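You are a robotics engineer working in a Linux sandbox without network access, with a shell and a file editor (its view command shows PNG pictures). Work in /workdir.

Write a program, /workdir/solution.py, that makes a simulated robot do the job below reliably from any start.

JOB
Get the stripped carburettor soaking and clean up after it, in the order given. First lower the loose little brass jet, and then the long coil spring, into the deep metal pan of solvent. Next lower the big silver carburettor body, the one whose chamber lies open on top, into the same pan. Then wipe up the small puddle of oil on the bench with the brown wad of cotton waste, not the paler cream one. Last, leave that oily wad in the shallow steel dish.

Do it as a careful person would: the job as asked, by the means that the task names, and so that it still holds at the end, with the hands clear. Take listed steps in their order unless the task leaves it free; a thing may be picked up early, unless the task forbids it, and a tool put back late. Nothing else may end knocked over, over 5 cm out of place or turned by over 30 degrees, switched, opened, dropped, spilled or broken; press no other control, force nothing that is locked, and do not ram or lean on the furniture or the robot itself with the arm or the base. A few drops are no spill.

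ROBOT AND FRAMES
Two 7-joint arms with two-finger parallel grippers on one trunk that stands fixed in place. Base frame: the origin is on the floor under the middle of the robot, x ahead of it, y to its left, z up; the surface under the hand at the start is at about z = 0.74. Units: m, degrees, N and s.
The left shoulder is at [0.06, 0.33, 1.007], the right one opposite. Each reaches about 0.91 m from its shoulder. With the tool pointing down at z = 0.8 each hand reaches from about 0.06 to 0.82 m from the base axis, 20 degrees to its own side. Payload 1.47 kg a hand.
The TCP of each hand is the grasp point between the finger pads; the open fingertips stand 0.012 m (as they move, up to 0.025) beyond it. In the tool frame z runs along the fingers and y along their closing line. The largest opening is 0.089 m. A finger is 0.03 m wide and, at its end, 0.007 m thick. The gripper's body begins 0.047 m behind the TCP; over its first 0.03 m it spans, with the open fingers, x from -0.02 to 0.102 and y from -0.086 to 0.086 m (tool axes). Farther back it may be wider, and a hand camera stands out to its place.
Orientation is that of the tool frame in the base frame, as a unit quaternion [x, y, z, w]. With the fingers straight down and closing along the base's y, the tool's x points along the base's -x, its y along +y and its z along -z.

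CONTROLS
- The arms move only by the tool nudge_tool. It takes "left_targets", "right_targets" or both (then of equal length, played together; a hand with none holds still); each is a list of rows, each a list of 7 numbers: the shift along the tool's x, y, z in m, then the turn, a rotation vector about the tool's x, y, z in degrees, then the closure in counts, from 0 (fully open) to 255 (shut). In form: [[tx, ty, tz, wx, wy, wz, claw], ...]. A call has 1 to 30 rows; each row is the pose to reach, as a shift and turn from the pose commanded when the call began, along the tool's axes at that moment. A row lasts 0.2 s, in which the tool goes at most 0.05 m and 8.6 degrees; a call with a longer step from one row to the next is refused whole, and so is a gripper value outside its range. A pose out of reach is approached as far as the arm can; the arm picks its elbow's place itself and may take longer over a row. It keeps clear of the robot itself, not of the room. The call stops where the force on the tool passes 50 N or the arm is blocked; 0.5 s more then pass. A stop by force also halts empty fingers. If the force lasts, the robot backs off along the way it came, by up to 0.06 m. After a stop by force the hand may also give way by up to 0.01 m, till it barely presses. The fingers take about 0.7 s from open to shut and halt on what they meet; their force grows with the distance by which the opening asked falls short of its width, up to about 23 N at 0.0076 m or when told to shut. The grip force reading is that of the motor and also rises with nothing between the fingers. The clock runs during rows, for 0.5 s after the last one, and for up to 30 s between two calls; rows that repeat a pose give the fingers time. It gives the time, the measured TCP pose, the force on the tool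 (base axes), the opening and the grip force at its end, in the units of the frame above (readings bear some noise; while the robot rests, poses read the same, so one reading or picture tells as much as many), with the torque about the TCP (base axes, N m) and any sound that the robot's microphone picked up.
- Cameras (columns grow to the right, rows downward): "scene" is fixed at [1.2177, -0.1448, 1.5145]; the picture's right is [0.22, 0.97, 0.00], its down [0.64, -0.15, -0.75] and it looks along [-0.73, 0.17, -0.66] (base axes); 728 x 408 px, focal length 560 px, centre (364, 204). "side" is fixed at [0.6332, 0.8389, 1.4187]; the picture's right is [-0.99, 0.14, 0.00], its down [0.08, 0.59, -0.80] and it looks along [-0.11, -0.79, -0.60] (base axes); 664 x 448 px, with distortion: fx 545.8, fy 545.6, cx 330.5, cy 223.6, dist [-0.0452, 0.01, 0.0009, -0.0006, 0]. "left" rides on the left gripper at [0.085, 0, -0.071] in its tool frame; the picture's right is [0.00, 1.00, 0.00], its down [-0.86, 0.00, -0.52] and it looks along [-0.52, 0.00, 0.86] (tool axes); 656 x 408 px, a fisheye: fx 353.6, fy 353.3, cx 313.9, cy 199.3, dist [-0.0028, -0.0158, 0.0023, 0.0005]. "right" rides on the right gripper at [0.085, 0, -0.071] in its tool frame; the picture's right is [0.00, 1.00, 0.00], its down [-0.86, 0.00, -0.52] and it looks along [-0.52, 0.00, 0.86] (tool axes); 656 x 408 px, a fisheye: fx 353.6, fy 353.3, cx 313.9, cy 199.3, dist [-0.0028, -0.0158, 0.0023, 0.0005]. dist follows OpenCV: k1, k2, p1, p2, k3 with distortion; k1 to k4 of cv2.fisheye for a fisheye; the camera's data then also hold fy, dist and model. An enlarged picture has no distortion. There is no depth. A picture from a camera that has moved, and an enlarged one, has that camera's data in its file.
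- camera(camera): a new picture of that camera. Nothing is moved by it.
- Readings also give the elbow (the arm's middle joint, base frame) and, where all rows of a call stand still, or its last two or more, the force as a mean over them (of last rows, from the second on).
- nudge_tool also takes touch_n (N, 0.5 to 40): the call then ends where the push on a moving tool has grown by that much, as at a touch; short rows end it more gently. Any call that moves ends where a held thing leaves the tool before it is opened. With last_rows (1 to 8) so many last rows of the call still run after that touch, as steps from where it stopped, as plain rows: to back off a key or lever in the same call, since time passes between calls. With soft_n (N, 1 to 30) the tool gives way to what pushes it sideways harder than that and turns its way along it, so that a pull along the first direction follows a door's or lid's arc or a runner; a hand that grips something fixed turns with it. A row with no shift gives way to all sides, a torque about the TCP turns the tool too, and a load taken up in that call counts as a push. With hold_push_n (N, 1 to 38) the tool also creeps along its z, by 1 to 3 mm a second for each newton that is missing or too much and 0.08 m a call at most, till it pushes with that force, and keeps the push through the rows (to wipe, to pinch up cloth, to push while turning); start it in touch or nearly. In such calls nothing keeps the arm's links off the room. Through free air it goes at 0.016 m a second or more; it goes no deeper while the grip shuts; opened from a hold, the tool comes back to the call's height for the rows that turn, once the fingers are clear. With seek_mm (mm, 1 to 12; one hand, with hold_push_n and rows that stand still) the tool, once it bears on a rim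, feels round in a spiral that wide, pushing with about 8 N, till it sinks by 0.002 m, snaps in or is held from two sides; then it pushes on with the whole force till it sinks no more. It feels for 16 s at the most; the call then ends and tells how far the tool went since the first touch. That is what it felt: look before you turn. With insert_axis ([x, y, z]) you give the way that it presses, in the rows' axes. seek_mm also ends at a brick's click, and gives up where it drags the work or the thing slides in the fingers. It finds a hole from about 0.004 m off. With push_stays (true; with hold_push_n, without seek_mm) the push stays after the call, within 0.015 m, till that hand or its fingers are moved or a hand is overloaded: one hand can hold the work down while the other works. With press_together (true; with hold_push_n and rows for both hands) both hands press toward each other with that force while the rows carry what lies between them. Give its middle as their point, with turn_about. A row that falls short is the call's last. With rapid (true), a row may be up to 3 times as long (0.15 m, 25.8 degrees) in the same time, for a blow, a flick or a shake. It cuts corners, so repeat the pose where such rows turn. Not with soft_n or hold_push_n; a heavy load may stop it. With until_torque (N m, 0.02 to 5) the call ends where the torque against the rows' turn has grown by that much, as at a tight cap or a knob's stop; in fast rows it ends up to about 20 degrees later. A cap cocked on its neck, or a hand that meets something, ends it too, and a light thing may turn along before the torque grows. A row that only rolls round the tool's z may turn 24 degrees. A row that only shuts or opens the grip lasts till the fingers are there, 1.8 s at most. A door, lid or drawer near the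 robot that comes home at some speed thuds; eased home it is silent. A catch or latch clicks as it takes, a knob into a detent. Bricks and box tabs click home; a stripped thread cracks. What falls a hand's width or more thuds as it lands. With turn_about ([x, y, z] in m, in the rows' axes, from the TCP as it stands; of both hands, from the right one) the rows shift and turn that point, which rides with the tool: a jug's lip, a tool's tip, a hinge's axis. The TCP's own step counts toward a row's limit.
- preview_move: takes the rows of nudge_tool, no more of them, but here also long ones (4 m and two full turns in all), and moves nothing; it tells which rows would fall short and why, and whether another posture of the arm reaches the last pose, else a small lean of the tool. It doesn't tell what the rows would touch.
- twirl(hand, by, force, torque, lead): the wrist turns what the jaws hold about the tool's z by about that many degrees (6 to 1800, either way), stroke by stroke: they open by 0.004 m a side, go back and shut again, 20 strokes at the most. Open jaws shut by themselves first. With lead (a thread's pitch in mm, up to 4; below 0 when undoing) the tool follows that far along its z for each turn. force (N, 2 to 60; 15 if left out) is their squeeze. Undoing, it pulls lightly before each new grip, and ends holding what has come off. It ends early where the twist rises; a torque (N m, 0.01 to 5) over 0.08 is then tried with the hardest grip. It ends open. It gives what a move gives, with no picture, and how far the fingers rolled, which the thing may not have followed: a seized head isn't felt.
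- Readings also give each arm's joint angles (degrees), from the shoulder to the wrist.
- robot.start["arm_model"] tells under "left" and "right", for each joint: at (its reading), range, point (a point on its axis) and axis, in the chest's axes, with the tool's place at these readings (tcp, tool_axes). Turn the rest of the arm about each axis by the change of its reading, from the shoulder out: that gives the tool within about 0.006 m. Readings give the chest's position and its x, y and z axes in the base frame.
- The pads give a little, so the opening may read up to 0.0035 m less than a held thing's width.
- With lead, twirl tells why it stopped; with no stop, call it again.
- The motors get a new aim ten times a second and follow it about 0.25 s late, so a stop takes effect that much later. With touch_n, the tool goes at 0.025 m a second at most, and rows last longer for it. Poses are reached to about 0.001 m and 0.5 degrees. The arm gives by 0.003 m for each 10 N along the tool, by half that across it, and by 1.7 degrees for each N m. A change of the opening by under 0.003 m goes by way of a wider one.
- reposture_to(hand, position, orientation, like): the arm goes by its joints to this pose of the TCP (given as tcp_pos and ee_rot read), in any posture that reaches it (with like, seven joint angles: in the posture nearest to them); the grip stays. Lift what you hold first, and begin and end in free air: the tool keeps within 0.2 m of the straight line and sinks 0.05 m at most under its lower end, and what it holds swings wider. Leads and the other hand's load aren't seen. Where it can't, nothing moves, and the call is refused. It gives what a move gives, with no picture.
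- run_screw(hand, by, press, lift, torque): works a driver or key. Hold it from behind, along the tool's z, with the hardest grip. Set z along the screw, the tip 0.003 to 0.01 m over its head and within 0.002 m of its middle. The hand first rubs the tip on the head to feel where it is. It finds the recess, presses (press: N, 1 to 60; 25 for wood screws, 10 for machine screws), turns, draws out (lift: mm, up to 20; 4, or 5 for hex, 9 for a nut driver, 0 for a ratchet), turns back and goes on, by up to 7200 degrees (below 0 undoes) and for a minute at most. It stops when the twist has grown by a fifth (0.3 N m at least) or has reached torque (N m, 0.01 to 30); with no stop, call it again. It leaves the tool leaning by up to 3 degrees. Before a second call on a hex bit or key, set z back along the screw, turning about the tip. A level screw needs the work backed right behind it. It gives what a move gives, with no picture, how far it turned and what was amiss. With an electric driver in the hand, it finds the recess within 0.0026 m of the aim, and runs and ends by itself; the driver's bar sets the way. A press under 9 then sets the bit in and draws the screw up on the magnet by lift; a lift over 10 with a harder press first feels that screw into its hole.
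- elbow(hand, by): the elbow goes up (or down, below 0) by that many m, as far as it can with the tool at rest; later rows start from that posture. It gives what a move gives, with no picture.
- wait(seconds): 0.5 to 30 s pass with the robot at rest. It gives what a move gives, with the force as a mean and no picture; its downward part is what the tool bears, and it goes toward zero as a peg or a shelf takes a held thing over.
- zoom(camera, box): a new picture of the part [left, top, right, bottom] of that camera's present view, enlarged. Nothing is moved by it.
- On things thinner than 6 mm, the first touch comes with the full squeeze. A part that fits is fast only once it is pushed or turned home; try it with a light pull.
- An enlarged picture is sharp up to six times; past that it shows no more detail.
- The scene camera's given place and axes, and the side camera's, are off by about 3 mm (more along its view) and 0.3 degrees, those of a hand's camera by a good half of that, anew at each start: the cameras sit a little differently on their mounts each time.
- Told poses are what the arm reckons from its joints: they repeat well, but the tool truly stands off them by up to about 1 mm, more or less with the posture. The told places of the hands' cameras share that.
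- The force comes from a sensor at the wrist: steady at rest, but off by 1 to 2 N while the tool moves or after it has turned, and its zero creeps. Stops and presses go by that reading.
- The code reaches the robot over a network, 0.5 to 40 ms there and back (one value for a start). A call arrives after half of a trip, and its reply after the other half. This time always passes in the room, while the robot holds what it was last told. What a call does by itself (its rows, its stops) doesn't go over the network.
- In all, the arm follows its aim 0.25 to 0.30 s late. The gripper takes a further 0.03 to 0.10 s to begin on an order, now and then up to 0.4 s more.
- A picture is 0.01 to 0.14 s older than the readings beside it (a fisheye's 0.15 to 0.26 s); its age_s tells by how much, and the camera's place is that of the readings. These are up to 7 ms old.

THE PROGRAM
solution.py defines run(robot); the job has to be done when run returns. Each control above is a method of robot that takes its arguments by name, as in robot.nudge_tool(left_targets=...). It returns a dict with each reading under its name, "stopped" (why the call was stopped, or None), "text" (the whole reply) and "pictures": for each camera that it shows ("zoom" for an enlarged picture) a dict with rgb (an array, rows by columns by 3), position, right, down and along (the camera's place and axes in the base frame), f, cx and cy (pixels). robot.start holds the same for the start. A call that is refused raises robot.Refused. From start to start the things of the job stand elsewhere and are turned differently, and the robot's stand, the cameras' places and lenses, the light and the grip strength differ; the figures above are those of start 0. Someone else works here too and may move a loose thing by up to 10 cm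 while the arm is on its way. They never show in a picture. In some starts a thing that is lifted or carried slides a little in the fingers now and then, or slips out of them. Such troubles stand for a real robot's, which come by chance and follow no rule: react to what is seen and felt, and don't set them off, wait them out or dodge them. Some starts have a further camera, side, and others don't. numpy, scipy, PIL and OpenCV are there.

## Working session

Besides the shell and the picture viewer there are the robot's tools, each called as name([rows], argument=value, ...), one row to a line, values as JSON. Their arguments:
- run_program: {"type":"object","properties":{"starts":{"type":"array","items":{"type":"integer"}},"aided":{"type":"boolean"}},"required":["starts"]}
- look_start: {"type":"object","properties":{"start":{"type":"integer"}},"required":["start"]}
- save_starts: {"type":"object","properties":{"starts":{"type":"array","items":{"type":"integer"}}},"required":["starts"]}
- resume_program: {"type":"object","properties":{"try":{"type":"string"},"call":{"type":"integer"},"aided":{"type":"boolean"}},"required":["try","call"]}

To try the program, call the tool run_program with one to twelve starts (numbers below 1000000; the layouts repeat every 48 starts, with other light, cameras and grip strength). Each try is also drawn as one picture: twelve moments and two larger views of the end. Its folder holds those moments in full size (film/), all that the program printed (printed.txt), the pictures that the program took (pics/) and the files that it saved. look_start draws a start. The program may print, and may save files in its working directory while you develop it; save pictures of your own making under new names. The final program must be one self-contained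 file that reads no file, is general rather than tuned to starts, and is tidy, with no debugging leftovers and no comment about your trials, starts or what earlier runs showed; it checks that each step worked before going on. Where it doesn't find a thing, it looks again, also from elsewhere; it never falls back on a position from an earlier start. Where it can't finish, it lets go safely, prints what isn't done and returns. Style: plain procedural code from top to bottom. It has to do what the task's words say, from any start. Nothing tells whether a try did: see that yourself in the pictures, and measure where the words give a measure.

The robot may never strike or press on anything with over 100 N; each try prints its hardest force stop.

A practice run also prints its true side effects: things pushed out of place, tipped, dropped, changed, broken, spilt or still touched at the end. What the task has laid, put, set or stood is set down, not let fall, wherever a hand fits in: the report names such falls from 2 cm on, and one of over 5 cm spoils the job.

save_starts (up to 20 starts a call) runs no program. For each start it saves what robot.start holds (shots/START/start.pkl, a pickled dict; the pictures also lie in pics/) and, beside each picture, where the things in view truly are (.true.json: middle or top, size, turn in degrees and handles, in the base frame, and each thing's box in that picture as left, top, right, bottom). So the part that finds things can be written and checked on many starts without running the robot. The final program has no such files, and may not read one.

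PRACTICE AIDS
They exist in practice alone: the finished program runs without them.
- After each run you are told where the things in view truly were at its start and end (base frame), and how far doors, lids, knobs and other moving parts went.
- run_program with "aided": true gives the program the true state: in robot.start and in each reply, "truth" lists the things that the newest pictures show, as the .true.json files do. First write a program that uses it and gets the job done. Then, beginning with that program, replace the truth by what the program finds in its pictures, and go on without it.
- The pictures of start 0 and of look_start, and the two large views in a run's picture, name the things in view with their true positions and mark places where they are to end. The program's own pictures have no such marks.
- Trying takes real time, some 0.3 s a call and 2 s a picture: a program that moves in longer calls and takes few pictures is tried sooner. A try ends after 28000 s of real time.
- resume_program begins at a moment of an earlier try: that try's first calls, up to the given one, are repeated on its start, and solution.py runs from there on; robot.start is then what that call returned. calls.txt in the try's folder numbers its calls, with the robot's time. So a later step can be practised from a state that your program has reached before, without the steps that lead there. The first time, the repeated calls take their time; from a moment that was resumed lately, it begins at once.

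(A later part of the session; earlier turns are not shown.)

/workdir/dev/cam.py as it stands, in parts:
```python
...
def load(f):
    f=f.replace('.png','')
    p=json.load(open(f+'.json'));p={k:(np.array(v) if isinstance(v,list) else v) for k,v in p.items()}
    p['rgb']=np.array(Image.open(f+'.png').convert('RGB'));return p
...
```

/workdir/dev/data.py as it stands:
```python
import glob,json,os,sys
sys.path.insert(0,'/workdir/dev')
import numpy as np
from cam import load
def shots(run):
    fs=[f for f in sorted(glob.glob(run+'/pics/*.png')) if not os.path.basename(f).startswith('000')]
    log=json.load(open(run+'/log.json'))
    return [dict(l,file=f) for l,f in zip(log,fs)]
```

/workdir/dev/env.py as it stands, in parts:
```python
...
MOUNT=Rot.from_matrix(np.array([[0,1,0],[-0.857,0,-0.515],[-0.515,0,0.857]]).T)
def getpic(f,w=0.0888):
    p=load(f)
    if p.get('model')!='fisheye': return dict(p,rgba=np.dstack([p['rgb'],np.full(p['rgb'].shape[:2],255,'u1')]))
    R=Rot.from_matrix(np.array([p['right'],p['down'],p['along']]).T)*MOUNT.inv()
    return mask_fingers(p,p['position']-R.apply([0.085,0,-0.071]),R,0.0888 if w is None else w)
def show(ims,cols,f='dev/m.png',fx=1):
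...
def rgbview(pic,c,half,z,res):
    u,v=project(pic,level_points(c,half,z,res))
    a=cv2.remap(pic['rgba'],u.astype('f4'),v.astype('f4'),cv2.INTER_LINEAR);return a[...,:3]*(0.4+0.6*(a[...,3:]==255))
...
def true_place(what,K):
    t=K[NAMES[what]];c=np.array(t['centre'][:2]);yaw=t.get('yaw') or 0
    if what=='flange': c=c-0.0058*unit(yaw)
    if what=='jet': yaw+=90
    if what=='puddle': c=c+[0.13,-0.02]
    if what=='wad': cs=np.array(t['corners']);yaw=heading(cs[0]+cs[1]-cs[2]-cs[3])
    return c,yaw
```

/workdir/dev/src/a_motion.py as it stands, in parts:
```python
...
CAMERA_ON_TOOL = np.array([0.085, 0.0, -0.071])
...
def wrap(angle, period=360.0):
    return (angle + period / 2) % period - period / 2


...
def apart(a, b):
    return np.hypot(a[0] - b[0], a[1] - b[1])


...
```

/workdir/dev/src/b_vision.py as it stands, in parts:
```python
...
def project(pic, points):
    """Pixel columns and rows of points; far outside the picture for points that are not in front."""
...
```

run_program(starts=[48,49,50,51,52,53,54,55,56,62,63,64], aided=true)

```text
start 48: the program ran to its end; ended at 72 s after 44 calls; force stops 0; side effects: none; picture: runs/021_start48/film.png
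truly, at the start (base frame, m): main jet middle [0.396, -0.06, 0.743], turned -90.0 degrees; wash pan middle [0.545, 0.303, 0.791], turned -48.0 degrees; slide spring middle [0.303, 0.259, 0.748], turned -94.0 degrees; stripped carburettor middle [0.77, 0.259, 0.785], turned -62.0 degrees; oily cotton waste middle [0.717, -0.134, 0.756]; steel parts dish middle [0.331, -0.306, 0.761], turned 141.0 degrees; big screwdriver middle [0.656, -0.361, 0.753], turned 33.0 degrees
truly, at the end (base frame, m): main jet middle [0.396, -0.06, 0.743], turned -90.0 degrees; wash pan middle [0.545, 0.303, 0.791], turned -48.0 degrees; slide spring middle [0.303, 0.259, 0.748], turned -94.0 degrees; stripped carburettor middle [0.77, 0.259, 0.785], turned -62.0 degrees; oily cotton waste middle [0.717, -0.134, 0.756]; steel parts dish middle [0.331, -0.306, 0.761], turned 141.0 degrees; fallen leaf middle [0.305, 0.642, 0.742], turned -125.0 degrees; big screwdriver middle [0.656, -0.361, 0.753], turned 33.0 degrees; pebble middle [0.562, 0.547, 0.742], turned -40.0 degrees; fallen leaf middle [0.37, 0.73, 0.742], turned 153.0 degrees; sweet wrapper middle [0.583, 0.559, 0.74], its own corners [[0.561, 0.556, 0.74], [0.599, 0.545, 0.74], [0.605, 0.562, 0.74], [0.567, 0.574, 0.74]], 100% lying open
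truly, parts that move: idle screw turns from 0 (shut) to 540 (open) degrees: 180 at the start, 180 to 180 on the way, 180 at the end; choke knob slides from 0 (shut) to 13 (open) mm: 0 at the start, 0 to 0 on the way, 0 at the end; throttle lever turns from 0 (shut) to 75 (open) degrees: -0 at the start, -0 to -0 on the way, -0 at the end

start 49: the program ran to its end; ended at 68 s after 44 calls; force stops 0; side effects: none; picture: runs/021_start49/film.png
truly, at the start (base frame, m): main jet middle [0.396, -0.01, 0.743], turned -90.0 degrees; wash pan middle [0.609, 0.39, 0.791], turned -37.0 degrees; slide spring middle [0.371, 0.254, 0.748], turned 46.0 degrees; stripped carburettor middle [0.532, 0.123, 0.785], turned 53.0 degrees; oily cotton waste middle [0.717, -0.084, 0.756]; steel parts dish middle [0.366, -0.214, 0.761], turned 142.0 degrees; idle screw middle [0.574, 0.139, 0.819], turned to 180.0 degrees (shut 0.0, open 540.0); choke knob middle [0.565, 0.091, 0.793], slid to 0.0 (shut 0.0, open 0.013); throttle lever middle [0.574, 0.123, 0.787], turned to -0.0 degrees (shut 0.0, open 75.0)
truly, at the end (base frame, m): main jet middle [0.396, -0.01, 0.743], turned -90.0 degrees; wash pan middle [0.609, 0.39, 0.791], turned -37.0 degrees; slide spring middle [0.371, 0.254, 0.748], turned 46.0 degrees; stripped carburettor middle [0.532, 0.123, 0.785], turned 53.0 degrees; oily cotton waste middle [0.717, -0.084, 0.756]; steel parts dish middle [0.366, -0.214, 0.761], turned 142.0 degrees; pebble middle [0.562, 0.597, 0.742], turned -40.0 degrees; fallen leaf middle [0.305, 0.692, 0.742], turned -125.0 degrees; big screwdriver middle [0.657, -0.311, 0.753], turned 33.0 degrees; sweet wrapper middle [0.583, 0.609, 0.74], its own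 corners [[0.561, 0.606, 0.74], [0.599, 0.595, 0.74], [0.605, 0.612, 0.74], [0.567, 0.624, 0.74]], 100% lying open; fallen leaf middle [0.37, 0.78, 0.742], turned 153.0 degrees; choke knob middle [0.565, 0.091, 0.793], slid to 0.0 (shut 0.0, open 0.013); pilot jet middle [0.537, 0.129, 0.823], turned 53.0 degrees; throttle lever middle [0.574, 0.123, 0.787], turned to -0.0 degrees (shut 0.0, open 75.0); idle screw middle [0.574, 0.139, 0.819], turned to 180.0 degrees (shut 0.0, open 540.0)
truly, parts that move: idle screw turns from 0 (shut) to 540 (open) degrees: 180 at the start, 180 to 180 on the way, 180 at the end; choke knob slides from 0 (shut) to 13 (open) mm: 0 at the start, 0 to 0 on the way, 0 at the end; throttle lever turns from 0 (shut) to 75 (open) degrees: -0 at the start, -0 to -0 on the way, -0 at the end

start 50: the program ran to its end; ended at 73 s after 44 calls; force stops 0; side effects: none; picture: runs/021_start50/film.png
truly, at the start (base frame, m): main jet middle [0.346, 0.04, 0.743], turned -90.0 degrees; wash pan middle [0.503, 0.485, 0.791], turned -163.0 degrees; slide spring middle [0.236, 0.216, 0.748], turned 60.0 degrees; stripped carburettor middle [0.69, 0.181, 0.785], turned 93.0 degrees; oily cotton waste middle [0.667, -0.034, 0.756]; steel parts dish middle [0.298, -0.125, 0.761], turned -52.0 degrees; idle screw middle [0.712, 0.22, 0.819], turned to 180.0 degrees (shut 0.0, open 540.0); big screwdriver middle [0.607, -0.261, 0.753], turned 33.0 degrees
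truly, at the end (base frame, m): main jet middle [0.346, 0.04, 0.743], turned -90.0 degrees; wash pan middle [0.503, 0.485, 0.791], turned -163.0 degrees; slide spring middle [0.236, 0.216, 0.748], turned 60.0 degrees; stripped carburettor middle [0.69, 0.181, 0.785], turned 93.0 degrees; oily cotton waste middle [0.667, -0.034, 0.756]; steel parts dish middle [0.298, -0.125, 0.761], turned -52.0 degrees; fallen leaf middle [0.255, 0.742, 0.742], turned -125.0 degrees; big screwdriver middle [0.607, -0.261, 0.753], turned 33.0 degrees; fallen leaf middle [0.32, 0.83, 0.742], turned 153.0 degrees
truly, parts that move: idle screw turns from 0 (shut) to 540 (open) degrees: 180 at the start, 180 to 180 on the way, 180 at the end; choke knob slides from 0 (shut) to 13 (open) mm: 0 at the start, 0 to 0 on the way, 0 at the end; throttle lever turns from 0 (shut) to 75 (open) degrees: -0 at the start, -0 to -0 on the way, -0 at the end

start 51: the program ran to its end; ended at 73 s after 44 calls; force stops 0; side effects: none; picture: runs/021_start51/film.png
truly, at the start (base frame, m): main jet middle [0.446, -0.06, 0.743], turned -90.0 degrees; wash pan middle [0.746, 0.246, 0.791], turned 170.0 degrees; slide spring middle [0.411, 0.134, 0.748], turned 104.0 degrees; stripped carburettor middle [0.618, 0.047, 0.785], turned 115.0 degrees; oily cotton waste middle [0.767, -0.134, 0.756]; steel parts dish middle [0.468, -0.332, 0.761], turned -46.0 degrees; idle screw middle [0.624, 0.092, 0.819], turned to 180.0 degrees (shut 0.0, open 540.0); throttle lever middle [0.637, 0.084, 0.787], turned to -0.0 degrees (shut 0.0, open 75.0); choke knob middle [0.662, 0.062, 0.793], slid to 0.0 (shut 0.0, open 0.013)
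truly, at the end (base frame, m): main jet middle [0.446, -0.06, 0.743], turned -90.0 degrees; wash pan middle [0.746, 0.246, 0.791], turned 170.0 degrees; slide spring middle [0.339, 0.088, 0.748], turned 108.0 degrees; stripped carburettor middle [0.618, 0.047, 0.785], turned 115.0 degrees; oily cotton waste middle [0.767, -0.134, 0.756]; steel parts dish middle [0.468, -0.332, 0.761], turned -46.0 degrees; big screwdriver middle [0.706, -0.361, 0.753], turned 33.0 degrees; pebble middle [0.612, 0.547, 0.742], turned -40.0 degrees; sweet wrapper middle [0.633, 0.559, 0.74], its own corners [[0.611, 0.556, 0.74], [0.649, 0.545, 0.74], [0.655, 0.562, 0.74], [0.617, 0.574, 0.74]], 100% lying open; pilot jet middle [0.615, 0.054, 0.823], turned 115.0 degrees
truly, parts that move: idle screw turns from 0 (shut) to 540 (open) degrees: 180 at the start, 180 to 180 on the way, 180 at the end; throttle lever turns from 0 (shut) to 75 (open) degrees: -0 at the start, -0 to -0 on the way, -0 at the end; choke knob slides from 0 (shut) to 13 (open) mm: 0 at the start, 0 to 0 on the way, 0 at the end

start 52: the program ran to its end; ended at 73 s after 44 calls; force stops 0; side effects: none; picture: runs/021_start52/film.png
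truly, at the start (base frame, m): main jet middle [0.346, -0.06, 0.743], turned -90.0 degrees; wash pan middle [0.536, 0.296, 0.791], turned 45.0 degrees; slide spring middle [0.256, 0.015, 0.748], turned 43.0 degrees; stripped carburettor middle [0.551, 0.065, 0.785], turned 131.0 degrees; oily cotton waste middle [0.667, -0.134, 0.756]; steel parts dish middle [0.298, -0.199, 0.761], turned 149.0 degrees; idle screw middle [0.545, 0.109, 0.819], turned to 180.0 degrees (shut 0.0, open 540.0); throttle lever middle [0.56, 0.106, 0.787], turned to -0.0 degrees (shut 0.0, open 75.0); choke knob middle [0.59, 0.09, 0.793], slid to 0.0 (shut 0.0, open 0.013)
truly, at the end (base frame, m): main jet middle [0.346, -0.06, 0.743], turned -90.0 degrees; wash pan middle [0.536, 0.296, 0.791], turned 45.0 degrees; slide spring middle [0.256, 0.015, 0.748], turned 43.0 degrees; stripped carburettor middle [0.551, 0.065, 0.785], turned 131.0 degrees; oily cotton waste middle [0.667, -0.134, 0.756]; steel parts dish middle [0.298, -0.199, 0.761], turned 149.0 degrees; sweet wrapper middle [0.533, 0.559, 0.74], its own corners [[0.511, 0.556, 0.74], [0.549, 0.545, 0.74], [0.555, 0.562, 0.74], [0.517, 0.574, 0.74]], 100% lying open; fallen leaf middle [0.255, 0.642, 0.742], turned -125.0 degrees; fallen leaf middle [0.32, 0.73, 0.742], turned 153.0 degrees; pilot jet middle [0.546, 0.071, 0.823], turned 131.0 degrees; big screwdriver middle [0.606, -0.361, 0.753], turned 33.0 degrees; idle screw middle [0.545, 0.109, 0.819], turned to 180.0 degrees (shut 0.0, open 540.0); throttle lever middle [0.56, 0.106, 0.787], turned to -0.0 degrees (shut 0.0, open 75.0); choke knob middle [0.59, 0.09, 0.793], slid to 0.0 (shut 0.0, open 0.013)
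truly, parts that move: idle screw turns from 0 (shut) to 540 (open) degrees: 180 at the start, 180 to 180 on the way, 180 at the end; throttle lever turns from 0 (shut) to 75 (open) degrees: -0 at the start, -0 to -0 on the way, -0 at the end; choke knob slides from 0 (shut) to 13 (open) mm: 0 at the start, 0 to 0 on the way, 0 at the end

start 53: the program ran to its end; ended at 74 s after 44 calls; force stops 0; side effects: none; picture: runs/021_start53/film.png
truly, at the start (base frame, m): main jet middle [0.446, -0.06, 0.743], turned -90.0 degrees; wash pan middle [0.575, 0.2, 0.791], turned -145.0 degrees; slide spring middle [0.38, 0.239, 0.748], turned 76.0 degrees; stripped carburettor middle [0.849, 0.247, 0.785], turned 70.0 degrees; oily cotton waste middle [0.767, -0.134, 0.756]; steel parts dish middle [0.482, -0.398, 0.761], turned 152.0 degrees
truly, at the end (base frame, m): main jet middle [0.446, -0.06, 0.743], turned -90.0 degrees; wash pan middle [0.575, 0.2, 0.791], turned -145.0 degrees; slide spring middle [0.38, 0.239, 0.748], turned 76.0 degrees; stripped carburettor middle [0.849, 0.247, 0.785], turned 70.0 degrees; oily cotton waste middle [0.767, -0.134, 0.756]; steel parts dish middle [0.482, -0.398, 0.761], turned 152.0 degrees; big screwdriver middle [0.706, -0.361, 0.753], turned 33.0 degrees; pebble middle [0.612, 0.547, 0.742], turned -40.0 degrees; sweet wrapper middle [0.633, 0.559, 0.74], its own corners [[0.611, 0.556, 0.74], [0.649, 0.545, 0.74], [0.655, 0.562, 0.74], [0.617, 0.574, 0.74]], 100% lying open
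truly, parts that move: idle screw turns from 0 (shut) to 540 (open) degrees: 180 at the start, 180 to 180 on the way, 180 at the end; choke knob slides from 0 (shut) to 13 (open) mm: 0 at the start, 0 to 0 on the way, 0 at the end; throttle lever turns from 0 (shut) to 75 (open) degrees: -0 at the start, -0 to -0 on the way, -0 at the end

start 54: the program ran to its end; ended at 72 s after 44 calls; force stops 0; side effects: none; picture: runs/021_start54/film.png
truly, at the start (base frame, m): main jet middle [0.396, 0.04, 0.743], turned -90.0 degrees; wash pan middle [0.581, 0.242, 0.791], turned 5.0 degrees; slide spring middle [0.286, 0.11, 0.748], turned -33.0 degrees; stripped carburettor middle [0.852, 0.294, 0.785], turned 88.0 degrees; oily cotton waste middle [0.717, -0.034, 0.756]; steel parts dish middle [0.344, -0.188, 0.761], turned -38.0 degrees
truly, at the end (base frame, m): main jet middle [0.396, 0.04, 0.743], turned -90.0 degrees; wash pan middle [0.581, 0.242, 0.791], turned 5.0 degrees; slide spring middle [0.286, 0.11, 0.748], turned -33.0 degrees; stripped carburettor middle [0.852, 0.294, 0.785], turned 88.0 degrees; oily cotton waste middle [0.717, -0.034, 0.756]; steel parts dish middle [0.344, -0.188, 0.761], turned -38.0 degrees; pebble middle [0.562, 0.647, 0.742], turned -40.0 degrees; big screwdriver middle [0.657, -0.261, 0.753], turned 33.0 degrees; fallen leaf middle [0.305, 0.742, 0.742], turned -125.0 degrees; sweet wrapper middle [0.583, 0.659, 0.74], its own corners [[0.561, 0.656, 0.74], [0.599, 0.645, 0.74], [0.605, 0.662, 0.74], [0.566, 0.674, 0.74]], 100% lying open; fallen leaf middle [0.37, 0.83, 0.742], turned 153.0 degrees
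truly, parts that move: idle screw turns from 0 (shut) to 540 (open) degrees: 180 at the start, 180 to 180 on the way, 180 at the end; choke knob slides from 0 (shut) to 13 (open) mm: 0 at the start, 0 to 0 on the way, 0 at the end; throttle lever turns from 0 (shut) to 75 (open) degrees: -0 at the start, -0 to -0 on the way, -0 at the end

start 55: the program ran to its end; ended at 75 s after 44 calls; force stops 0; side effects: none; picture: runs/021_start55/film.png
truly, at the start (base frame, m): main jet middle [0.396, -0.01, 0.743], turned -90.0 degrees; wash pan middle [0.677, 0.377, 0.791], turned 61.0 degrees; slide spring middle [0.35, 0.204, 0.748], turned 90.0 degrees; stripped carburettor middle [0.892, 0.249, 0.785], turned 113.0 degrees; oily cotton waste middle [0.717, -0.084, 0.756]; steel parts dish middle [0.356, -0.169, 0.761], turned 92.0 degrees
truly, at the end (base frame, m): main jet middle [0.396, -0.01, 0.743], turned -90.0 degrees; wash pan middle [0.677, 0.377, 0.791], turned 61.0 degrees; slide spring middle [0.35, 0.204, 0.748], turned 90.0 degrees; stripped carburettor middle [0.892, 0.249, 0.785], turned 113.0 degrees; oily cotton waste middle [0.717, -0.084, 0.756]; steel parts dish middle [0.356, -0.169, 0.761], turned 92.0 degrees; pebble middle [0.562, 0.597, 0.742], turned -40.0 degrees; fallen leaf middle [0.305, 0.692, 0.742], turned -125.0 degrees; sweet wrapper middle [0.583, 0.609, 0.74], its own corners [[0.561, 0.606, 0.74], [0.599, 0.595, 0.74], [0.605, 0.612, 0.74], [0.567, 0.624, 0.74]], 100% lying open; fallen leaf middle [0.37, 0.78, 0.742], turned 153.0 degrees; big screwdriver middle [0.657, -0.311, 0.753], turned 33.0 degrees
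truly, parts that move: idle screw turns from 0 (shut) to 540 (open) degrees: 180 at the start, 180 to 180 on the way, 180 at the end; throttle lever turns from 0 (shut) to 75 (open) degrees: -0 at the start, -0 to -0 on the way, -0 at the end; choke knob slides from 0 (shut) to 13 (open) mm: 0 at the start, 0 to 0 on the way, 0 at the end

start 56: the program ran to its end; ended at 72 s after 44 calls; force stops 0; side effects: none; picture: runs/021_start56/film.png
truly, at the start (base frame, m): main jet middle [0.396, -0.01, 0.743], turned -90.0 degrees; wash pan middle [0.551, 0.275, 0.791], turned 179.0 degrees; slide spring middle [0.268, 0.064, 0.748], turned -79.0 degrees; stripped carburettor middle [0.716, 0.165, 0.785], turned 83.0 degrees; oily cotton waste middle [0.717, -0.084, 0.756]; steel parts dish middle [0.358, -0.152, 0.761], turned 64.0 degrees
truly, at the end (base frame, m): main jet middle [0.396, -0.01, 0.743], turned -90.0 degrees; wash pan middle [0.551, 0.275, 0.791], turned 179.0 degrees; slide spring middle [0.268, 0.064, 0.748], turned -79.0 degrees; stripped carburettor middle [0.716, 0.165, 0.785], turned 83.0 degrees; oily cotton waste middle [0.717, -0.084, 0.756]; steel parts dish middle [0.358, -0.152, 0.761], turned 64.0 degrees; pebble middle [0.562, 0.597, 0.742], turned -40.0 degrees; fallen leaf middle [0.305, 0.692, 0.742], turned -125.0 degrees; sweet wrapper middle [0.583, 0.609, 0.74], its own corners [[0.561, 0.606, 0.74], [0.599, 0.595, 0.74], [0.605, 0.612, 0.74], [0.567, 0.624, 0.74]], 100% lying open; fallen leaf middle [0.37, 0.78, 0.742], turned 153.0 degrees; big screwdriver middle [0.657, -0.311, 0.753], turned 33.0 degrees
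truly, parts that move: idle screw turns from 0 (shut) to 540 (open) degrees: 180 at the start, 180 to 180 on the way, 180 at the end; throttle lever turns from 0 (shut) to 75 (open) degrees: -0 at the start, -0 to -0 on the way, -0 at the end; choke knob slides from 0 (shut) to 13 (open) mm: 0 at the start, 0 to 0 on the way, 0 at the end

start 62: the program ran to its end; ended at 70 s after 44 calls; force stops 0; side effects: none; picture: runs/021_start62/film.png
truly, at the start (base frame, m): main jet middle [0.346, 0.04, 0.743], turned -90.0 degrees; wash pan middle [0.516, 0.463, 0.791], turned -25.0 degrees; slide spring middle [0.235, -0.007, 0.748], turned 159.0 degrees; stripped carburettor middle [0.726, 0.293, 0.785], turned -120.0 degrees; oily cotton waste middle [0.667, -0.034, 0.756]; steel parts dish middle [0.324, -0.211, 0.761], turned -79.0 degrees; idle screw middle [0.686, 0.272, 0.819], turned to 180.0 degrees (shut 0.0, open 540.0); choke knob middle [0.689, 0.32, 0.793], slid to 0.0 (shut 0.0, open 0.013)
truly, at the end (base frame, m): main jet middle [0.346, 0.04, 0.743], turned -90.0 degrees; wash pan middle [0.516, 0.463, 0.791], turned -25.0 degrees; slide spring middle [0.235, -0.007, 0.748], turned 159.0 degrees; stripped carburettor middle [0.726, 0.293, 0.785], turned -120.0 degrees; oily cotton waste middle [0.667, -0.034, 0.756]; steel parts dish middle [0.324, -0.211, 0.761], turned -79.0 degrees; big screwdriver middle [0.607, -0.261, 0.753], turned 33.0 degrees; pebble middle [0.512, 0.647, 0.742], turned -40.0 degrees; sweet wrapper middle [0.533, 0.659, 0.74], its own corners [[0.511, 0.656, 0.74], [0.549, 0.645, 0.74], [0.555, 0.662, 0.74], [0.516, 0.674, 0.74]], 100% lying open; fallen leaf middle [0.255, 0.742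, 0.742], turned -125.0 degrees; fallen leaf middle [0.32, 0.83, 0.742], turned 153.0 degrees; choke knob middle [0.689, 0.32, 0.793], slid to 0.0 (shut 0.0, open 0.013); idle screw middle [0.686, 0.272, 0.819], turned to 180.0 degrees (shut 0.0, open 540.0); throttle lever middle [0.685, 0.287, 0.787], turned to -0.0 degrees (shut 0.0, open 75.0); pilot jet middle [0.722, 0.286, 0.823], turned -120.0 degrees
truly, parts that move: idle screw turns from 0 (shut) to 540 (open) degrees: 180 at the start, 180 to 180 on the way, 180 at the end; choke knob slides from 0 (shut) to 13 (open) mm: 0 at the start, 0 to 0 on the way, 0 at the end; throttle lever turns from 0 (shut) to 75 (open) degrees: -0 at the start, -0 to -0 on the way, -0 at the end

start 63: the program ran to its end; ended at 70 s after 44 calls; force stops 0; side effects: none; picture: runs/021_start63/film.png
truly, at the start (base frame, m): main jet middle [0.396, -0.01, 0.743], turned -90.0 degrees; wash pan middle [0.566, 0.34, 0.791], turned 33.0 degrees; slide spring middle [0.279, 0.075, 0.748], turned 32.0 degrees; stripped carburettor middle [0.614, 0.092, 0.785], turned 82.0 degrees; oily cotton waste middle [0.717, -0.084, 0.756]; steel parts dish middle [0.435, -0.394, 0.761], turned -70.0 degrees; idle screw middle [0.642, 0.126, 0.819], turned to 180.0 degrees (shut 0.0, open 540.0)
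truly, at the end (base frame, m): main jet middle [0.396, -0.01, 0.743], turned -90.0 degrees; wash pan middle [0.566, 0.34, 0.791], turned 33.0 degrees; slide spring middle [0.279, 0.075, 0.748], turned 32.0 degrees; stripped carburettor middle [0.614, 0.092, 0.785], turned 82.0 degrees; oily cotton waste middle [0.717, -0.084, 0.756]; steel parts dish middle [0.435, -0.394, 0.761], turned -70.0 degrees; big screwdriver middle [0.657, -0.311, 0.753], turned 33.0 degrees; sweet wrapper middle [0.583, 0.609, 0.74], its own corners [[0.561, 0.606, 0.74], [0.599, 0.595, 0.74], [0.605, 0.612, 0.74], [0.567, 0.624, 0.74]], 100% lying open; fallen leaf middle [0.37, 0.78, 0.742], turned 153.0 degrees
truly, parts that move: idle screw turns from 0 (shut) to 540 (open) degrees: 180 at the start, 180 to 180 on the way, 180 at the end; choke knob slides from 0 (shut) to 13 (open) mm: 0 at the start, 0 to 0 on the way, 0 at the end; throttle lever turns from 0 (shut) to 75 (open) degrees: -0 at the start, -0 to -0 on the way, -0 at the end

start 64: the program ran to its end; ended at 68 s after 44 calls; force stops 0; side effects: none; picture: runs/021_start64/film.png
truly, at the start (base frame, m): main jet middle [0.446, -0.01, 0.743], turned -90.0 degrees; wash pan middle [0.658, 0.305, 0.791], turned -140.0 degrees; slide spring middle [0.366, 0.236, 0.748], turned 31.0 degrees; stripped carburettor middle [0.725, 0.05, 0.785], turned 7.0 degrees; oily cotton waste middle [0.767, -0.084, 0.756]; steel parts dish middle [0.461, -0.242, 0.761], turned 32.0 degrees
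truly, at the end (base frame, m): main jet middle [0.446, -0.01, 0.743], turned -90.0 degrees; wash pan middle [0.658, 0.305, 0.791], turned -140.0 degrees; slide spring middle [0.366, 0.236, 0.748], turned 31.0 degrees; stripped carburettor middle [0.725, 0.05, 0.785], turned 7.0 degrees; oily cotton waste middle [0.767, -0.084, 0.756]; steel parts dish middle [0.461, -0.242, 0.761], turned 32.0 degrees; fallen leaf middle [0.355, 0.692, 0.742], turned -125.0 degrees; big screwdriver middle [0.707, -0.311, 0.753], turned 33.0 degrees; fallen leaf middle [0.42, 0.78, 0.742], turned 153.0 degrees; sweet wrapper middle [0.633, 0.609, 0.74], its own corners [[0.611, 0.606, 0.74], [0.649, 0.595, 0.74], [0.655, 0.612, 0.74], [0.616, 0.624, 0.74]], 100% lying open; choke knob middle [0.724, 0.004, 0.793], slid to 0.0 (shut 0.0, open 0.013); pilot jet middle [0.732, 0.051, 0.823], turned 7.0 degrees; throttle lever middle [0.754, 0.021, 0.787], turned to -0.0 degrees (shut 0.0, open 75.0)
truly, parts that move: choke knob slides from 0 (shut) to 13 (open) mm: 0 at the start, 0 to 0 on the way, 0 at the end; idle screw turns from 0 (shut) to 540 (open) degrees: 180 at the start, 180 to 180 on the way, 180 at the end; throttle lever turns from 0 (shut) to 75 (open) degrees: -0 at the start, -0 to -0 on the way, -0 at the end
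```

```bash
cd /workdir; cat > dev/ev2.py <<'EOF'
exec(open('dev/env.py').read())
cv2.setNumThreads(1)
runs=sorted(r for a in sys.argv[2:] for r in glob.glob(a))
for what in sys.argv[1].split(','):
  print('==',what)
  for run in runs:
    L=shots(run);out=[];t0=time.time();f=globals()['spot_'+what]
    for l in L:
        K=l['known'];c,yaw=true_place(what,K);own=l['tag'].split()[0]==what or (what=='flange' and l['tag']=='carburettor')
        if not own and (l['tag']!='survey' or what=='flange'): continue
        p=getpic(l['file'],l['w'])
        if l['tag']=='survey':
            s,xy,y=f(p,p['position'],0.3)
            out.append(f'{s:.1f}'+('*' if apart(xy,c)<0.03 else f'[{xy[0]:.2f},{xy[1]:.2f}]' if s>0.7 else ''));continue
        s,xy,y=f(p,c+[0.004,-0.003],0.02 if 'hover' in l['tag'] or what=='flange' else 0.12)
        e=np.round((xy-c)*1000,1)
        out.append(f"| {s:.2f} ({e[0]:.1f},{e[1]:.1f}) {wrap(y-yaw,360 if what=='flange' else 180):.0f}" if np.abs(e).max()<25 else f"| [{s:.2f} X {xy[0]:.2f},{xy[1]:.2f}]")
    print(run[14:],' '.join(out),f'{time.time()-t0:.0f}s')
EOF
(python3 dev/ev2.py jet,pan,flange,puddle 'runs/021_*' > /tmp/a.txt 2>&1 &  python3 dev/ev2.py spring,dish,carburettor,wad 'runs/021_*' > /tmp/b.txt 2>&1; wait); cat /tmp/a.txt /tmp/b.txt
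```

```text
== jet
48 1.6* 2.3[0.89,-0.11] 0.6 0.4 1.4* | 1.68 (-1.0,-1.0) 0 | 1.95 (-1.0,-1.0) 0 7s
49 1.4* 1.8[0.83,-0.40] 0.9[0.92,-0.05] 1.5* 1.5* | 1.78 (0.0,1.0) 0 | 1.96 (-1.0,2.0) 0 7s
50 1.4* 2.5[0.87,0.00] 0.9[0.87,-0.00] 0.3 1.5* | 1.92 (0.0,-1.0) 0 | 1.98 (-1.0,-1.0) 0 6s
51 1.6* 2.0[0.64,-0.42] 0.8[0.95,-0.09] 0.5 1.6* | 1.75 (0.0,2.0) 0 | 1.90 (-1.0,2.0) 0 6s
52 1.4* 1.6[0.79,-0.45] 0.9[0.87,-0.10] 0.4 1.4* | 1.97 (2.0,1.0) 0 | 2.03 (-2.0,1.0) 0 7s
53 1.7* 2.6[0.66,-0.41] 1.0[0.96,-0.10] 0.5 1.7* | 1.79 (-1.0,1.0) 0 | 2.03 (-2.0,0.0) 0 7s
54 1.5* 1.8[0.84,-0.35] 0.8[0.92,-0.00] 0.2 1.7* | 1.86 (-1.0,0.0) 0 | 2.00 (-2.0,-1.0) 0 8s
55 1.4* 1.8[0.83,-0.40] 0.7[0.92,-0.05] 1.7* 1.7* | 1.85 (2.0,-0.0) 0 | 1.96 (0.0,1.0) 0 9s
56 1.4* 1.6[0.83,-0.40] 0.9[0.92,-0.05] 1.6* 1.5* | 1.75 (-1.0,4.0) 0 | 1.86 (-6.0,2.0) 0 8s
62 1.3* 2.4[0.87,0.00] 0.9[0.96,0.01] 0.5 1.4* | 1.80 (-3.0,1.0) 0 | 1.92 (-4.0,-1.0) 0 8s
63 1.4* 1.7[0.84,-0.40] 0.9[0.92,-0.05] 1.5* 1.5* | 1.76 (-1.0,-1.0) 0 | 1.95 (-1.0,-1.0) 0 8s
64 1.6* 1.7[0.88,-0.40] 1.2[0.95,-0.05] 1.6* 1.6* | 1.79 (0.0,1.0) 0 | 1.91 (-2.0,1.0) 0 8s
== pan
48 0.3 0.2 1.0* 1.8* 1.8* | 1.88 (-2.0,0.0) 48 2s
49 0.3 0.5 0.7* 1.8* 1.8* | 1.86 (-2.0,0.0) 37 2s
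50 0.4 0.7[0.57,-0.47] 0.5 1.8* 0.9[0.46,0.41] | 1.90 (-0.5,-1.5) -17 2s
51 0.3 0.2 1.8* 1.9* 0.7 | 1.88 (-3.5,3.0) 10 2s
52 0.3 0.3 0.9* 1.8* 1.8* | 1.87 (-0.5,1.5) -45 2s
53 0.3 0.8[0.58,0.11] 1.5* 1.9* 1.8* | 1.90 (-2.0,1.5) -35 2s
54 0.4 0.5 1.7* 1.9* 1.8* | 1.86 (-0.5,-1.5) -5 2s
55 0.3 0.5 1.7* 1.7* 1.8* | 1.86 (-0.5,1.5) -61 2s
56 0.3 0.5 1.2* 1.8* 1.8* | 1.91 (-2.0,1.5) 1 2s
62 0.4 0.6 0.5 1.8* 0.8[0.46,0.40] | 1.89 (-5.0,0.0) 25 1s
63 0.3 0.5 0.7[0.61,0.33] 1.8* 1.8* | 1.88 (-2.0,0.0) -33 2s
64 0.3 0.3 1.8* 1.8* 1.8* | 1.86 (-2.0,1.5) -40 2s
== flange
48 | 1.56 (-0.2,-3.0) 1 2s
49 | 1.51 (1.2,2.6) 1 3s
50 | 1.50 (-0.2,0.5) -0 3s
51 | 1.42 (-0.2,4.7) 0 2s
52 | 1.50 (-0.2,2.6) 0 2s
53 | 1.43 (-0.2,1.9) -1 2s
54 | 1.56 (-0.2,0.5) -0 2s
55 | 1.59 (1.9,3.3) 1 2s
56 | 1.51 (-3.7,4.7) -0 2s
62 | 1.51 (-3.7,-3.0) 0 2s
63 | 1.50 (-0.9,0.5) 0 2s
64 | 1.53 (1.9,2.6) -1 2s
== puddle
48 1.8* 1.1* 2.0[0.56,0.30] 1.3[0.57,0.37] 1.0[0.62,0.30] | 2.24 (6.0,-1.0) -90 0s
49 1.9* 0.1 0.7 2.1* 1.8* | 2.35 (4.0,1.0) -90 0s
50 2.4* 0.4* 1.2[0.92,0.01] 1.8* 2.8* | 2.64 (2.0,-7.0) -90 1s
51 1.6* 2.0* 2.4* 2.4[0.77,0.32] 0.0 | 2.64 (2.0,-5.0) -90 1s
52 2.3* 1.6* 1.9[0.56,0.29] 0.9[0.56,0.37] 2.0* | 2.62 (6.0,-7.0) -90 1s
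53 1.5* 1.6* 2.0* 0.8[0.58,-0.04] 1.8[0.63,0.28] | 2.29 (6.0,1.0) -90 1s
54 2.3* 0.7* 1.4[0.59,0.29] 1.9* 2.5* | 2.35 (4.0,-1.0) -90 1s
55 1.8* 0.0 1.8[0.70,0.48] 2.0* 1.8* | 2.34 (6.0,-1.0) -90 1s
56 2.3* 0.0 2.0[0.56,0.29] 2.5* 2.3* | 2.62 (2.0,-3.0) -90 1s
62 2.2* 0.2* 1.3[0.92,0.01] 2.0[0.50,0.56] 2.4* | 2.35 (2.0,-1.0) -90 0s
63 2.1* 0.0 1.7[0.58,0.33] 2.6* 2.4* | 2.59 (4.0,-9.0) -90 1s
64 1.6* 0.5* 1.6[0.56,0.32] 2.0* 0.6 | 2.32 (6.0,1.0) -90 1s
== spring
48 0.7 1.0[0.94,-0.41] 1.1[0.76,0.29] 0.9[0.74,0.27] 0.4* | 2.53 (0.0,-1.0) -2 | 1.72 (0.0,5.0) -4 7s
49 0.6 0.7[0.93,-0.36] 0.8[0.55,0.11] 1.4* 2.0* | 3.12 (-2.0,1.0) -1 | 3.05 (2.0,3.0) -1 8s
50 0.7 1.1[0.54,-0.31] 1.6[0.93,0.12] 0.8[0.66,0.17] 2.3* | 0.89 (4.0,-5.0) -4 | 2.95 (2.0,1.0) -4 7s
51 0.6 1.1[0.62,0.12] 0.7 1.2[0.64,-0.02] 0.7 | 1.68 (0.0,1.0) 3 | 2.79 (0.0,3.0) 1 8s
52 3.6* 1.1[0.54,0.11] 1.1[0.93,0.02] 1.1[0.53,0.07] 0.9[0.59,0.06] | 3.91 (2.0,1.0) 2 | 3.12 (4.0,-1.0) 2 8s
53 0.5 0.7 1.2[0.90,0.26] 2.3* 0.9* | 2.36 (0.0,1.0) 3 | 2.36 (2.0,3.0) -3 9s
54 0.8[0.58,-0.32] 0.9[0.64,-0.28] 1.1[0.90,0.33] 0.9[0.73,0.00] 2.4* | 2.13 (-2.0,1.0) -1 | 2.87 (-2.0,1.0) -1 9s
55 0.7[0.28,-0.15] 0.8[0.93,-0.36] 1.6[0.88,0.25] 2.7* 1.0* | 2.11 (2.0,1.0) 0 | 2.07 (2.0,1.0) -4 9s
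56 0.5 0.6 1.0[0.72,-0.05] 1.2[0.70,0.16] 1.5* | 2.47 (0.0,5.0) 2 | 1.53 (2.0,3.0) 0 9s
62 0.7[0.49,-0.01] 1.0[0.52,-0.29] 1.6[0.92,0.11] 1.0[0.77,0.32] 0.8[0.27,-0.02] | 2.04 (0.0,1.0) -5 | 2.01 (-6.0,3.0) 0 8s
63 3.2* 1.2[0.94,-0.36] 1.0[0.73,-0.05] 1.0[0.62,0.03] 1.1* | 3.12 (0.0,-1.0) 2 | 2.75 (4.0,1.0) 2 9s
64 0.6 1.0[0.73,0.10] 0.9[0.74,-0.02] 1.0[0.77,0.05] 2.1* | 2.75 (0.0,1.0) 3 | 2.98 (0.0,1.0) 3 10s
== dish
48 1.6* 0.7[0.87,-0.05] 0.8[0.55,0.32] 0.5 0.5 | 1.53 (-5.0,0.0) 39 3s
49 1.4* 0.8[0.87,-0.01] 1.0[0.62,0.36] 0.5 0.7[0.66,0.40] | 1.46 (-2.0,0.0) 38 3s
50 1.4* 0.7 0.5 0.6 1.4* | 1.47 (-0.5,3.0) 52 3s
51 1.3* 1.2* 0.7 0.5 0.5 | 1.36 (1.0,1.5) 46 3s
52 1.4* 0.6 1.0[0.54,0.30] 0.6 0.9[0.29,-0.17] | 1.49 (2.5,1.5) 31 3s
53 1.4* 0.6 0.7 0.5 0.5 | 1.32 (-0.5,0.0) 28 2s
54 1.5* 0.8[0.87,0.04] 0.6 0.6 0.8* | 1.44 (-2.0,4.5) 38 2s
55 1.3* 0.8[0.87,-0.01] 1.1[0.67,0.37] 0.6 1.4* | 1.44 (-2.0,-1.5) 88 2s
56 1.4* 0.9[0.87,-0.00] 0.6 0.5 1.3* | 1.40 (-3.5,3.0) -64 2s
62 1.5* 0.6 0.5 0.7 0.7[0.33,-0.17] | 1.45 (-0.5,1.5) 79 2s
63 1.3* 0.8[0.87,-0.00] 0.6 0.4 0.6 | 1.34 (1.0,0.0) 70 2s
64 1.2* 1.6* 0.7 0.7[0.78,0.16] 0.5 | 1.35 (-2.0,-1.5) -32 2s
== carburettor
48 0.8[0.58,-0.37] 0.9[0.89,-0.37] 1.4* 1.1* 0.5 | 1.41 (-2.0,-5.0) 62 0s
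49 1.1[0.52,0.09] 1.2* 0.8[0.57,0.15] 1.5* 1.4* | 1.33 (12.0,5.0) -53 0s
50 0.5 0.7 1.4* 1.4* 0.8[0.24,-0.11] | 1.34 (6.0,9.0) 87 0s
51 0.6 1.5* 0.7[0.65,0.28] 1.7* 0.8[0.30,0.11] | 1.22 (2.0,15.0) 65 0s
52 1.1[0.53,0.04] 1.3* 0.3 1.6* 1.5* | 1.32 (2.0,11.0) 49 0s
53 0.6 0.5 1.6* 0.5 0.8[0.29,0.10] | 1.45 (8.0,5.0) -70 0s
54 0.8[0.26,-0.19] 0.8[0.61,-0.28] 1.4* 0.4 0.6 | 1.31 (6.0,7.0) -88 0s
55 0.5 0.7 1.4* 0.6 0.5 | 1.40 (8.0,9.0) 67 0s
56 0.6 0.8[0.71,0.12] 1.3* 1.3* 0.6 | 1.38 (4.0,11.0) -83 0s
62 0.6 0.7[0.57,-0.28] 1.5* 1.7* 0.8[0.68,0.27] | 1.36 (0.0,1.0) -60 0s
63 0.6 1.5* 0.7* 1.6* 0.9[0.59,0.10] | 1.33 (6.0,7.0) -82 0s
64 0.6 1.5* 1.3* 1.4* 0.7[0.29,0.10] | 1.23 (10.0,-1.0) -7 0s
== wad
48 0.0 2.6* 2.6* 0.1 0.0 | 2.68 (0.3,3.7) 6 1s
49 0.3 2.5* 2.9* 2.2* 0.7[0.56,0.12] | 2.69 (0.2,2.7) 6 1s
50 0.0 2.4* 2.6* 2.2* 0.1 | 2.76 (2.5,4.4) 5 1s
51 0.0 2.4* 0.8[0.77,-0.09] 0.3 0.0 | 2.71 (3.3,6.2) 6 1s
52 0.2 2.7* 1.4[0.68,-0.09] 0.7[0.55,0.02] 0.2 | 2.67 (2.9,2.2) 6 1s
53 0.0 2.5* 2.8* 1.3[0.75,-0.09] 0.0 | 2.74 (2.2,3.6) 4 1s
54 0.0 2.4* 3.0* 2.6* 0.2 | 2.53 (0.4,9.2) -3 1s
55 0.1 2.5* 3.1* 2.7* 0.0 | 2.70 (-0.7,1.3) 5 1s
56 0.0 2.1* 2.9* 2.6* 0.0 | 2.68 (-0.2,5.8) 5 1s
62 0.0 2.6* 2.6* 1.9* 0.2 | 2.75 (2.2,4.5) 5 1s
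63 0.0 2.6* 2.9* 2.4* 0.0 | 2.62 (2.2,4.7) 6 1s
64 0.0 2.5* 2.9* 0.9[0.75,-0.06] 0.0 | 2.69 (0.4,4.2) 6 1s
```

```bash
cd /workdir; cat > dev/t.py <<'EOF'
exec(open('dev/env.py').read())
ims=[]
for s in (48,50,56,62):
    L=[l for l in shots(f'runs/021_start{s}') if l['tag']=='survey' and 'left' in l['file']]
    P=[load(l['file']) for l in L];p=P[0]
    R=Rot.from_matrix(np.array([p['right'],p['down'],p['along']]).T)*MOUNT.inv();t=p['position']-R.apply(CAMERA_ON_TOOL)
    m=np.mean([q['rgb'] for q in P],0)*1.6
    for side in(-1,1):
        pts=t+R.apply([(x,side*y,0.013) for x,y in((0.015,0.0444),(0.015,0.0514),(-0.015,0.0444))])
        u,v=project(p,pts);u0,v0=int(u[0])-40,int(v[0])-15
        im=cv2.resize(np.clip(m[v0:v0+90,u0:u0+80],0,255).astype('u1'),None,fx=4,fy=4,interpolation=cv2.INTER_CUBIC)
        for a,b in zip(u,v): cv2.circle(im,(int((a-u0+.5)*4),int((b-v0+.5)*4)),3,(255,0,0),-1)
        ims.append(im)
for s in (48,51,62,50):
    L=shots(f'runs/021_start{s}')
    for l in (L[4],[l for l in L if l['tag']=='spring'][0]):
        c,_=true_place('spring',l['known']);ims.append(cv2.resize(rgbview(getpic(l['file']),c,0.06,0.748,0.0005).astype('u1'),(320,320)))
show(ims,4)
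EOF
python3 dev/t.py
```

```text
(no output)
```

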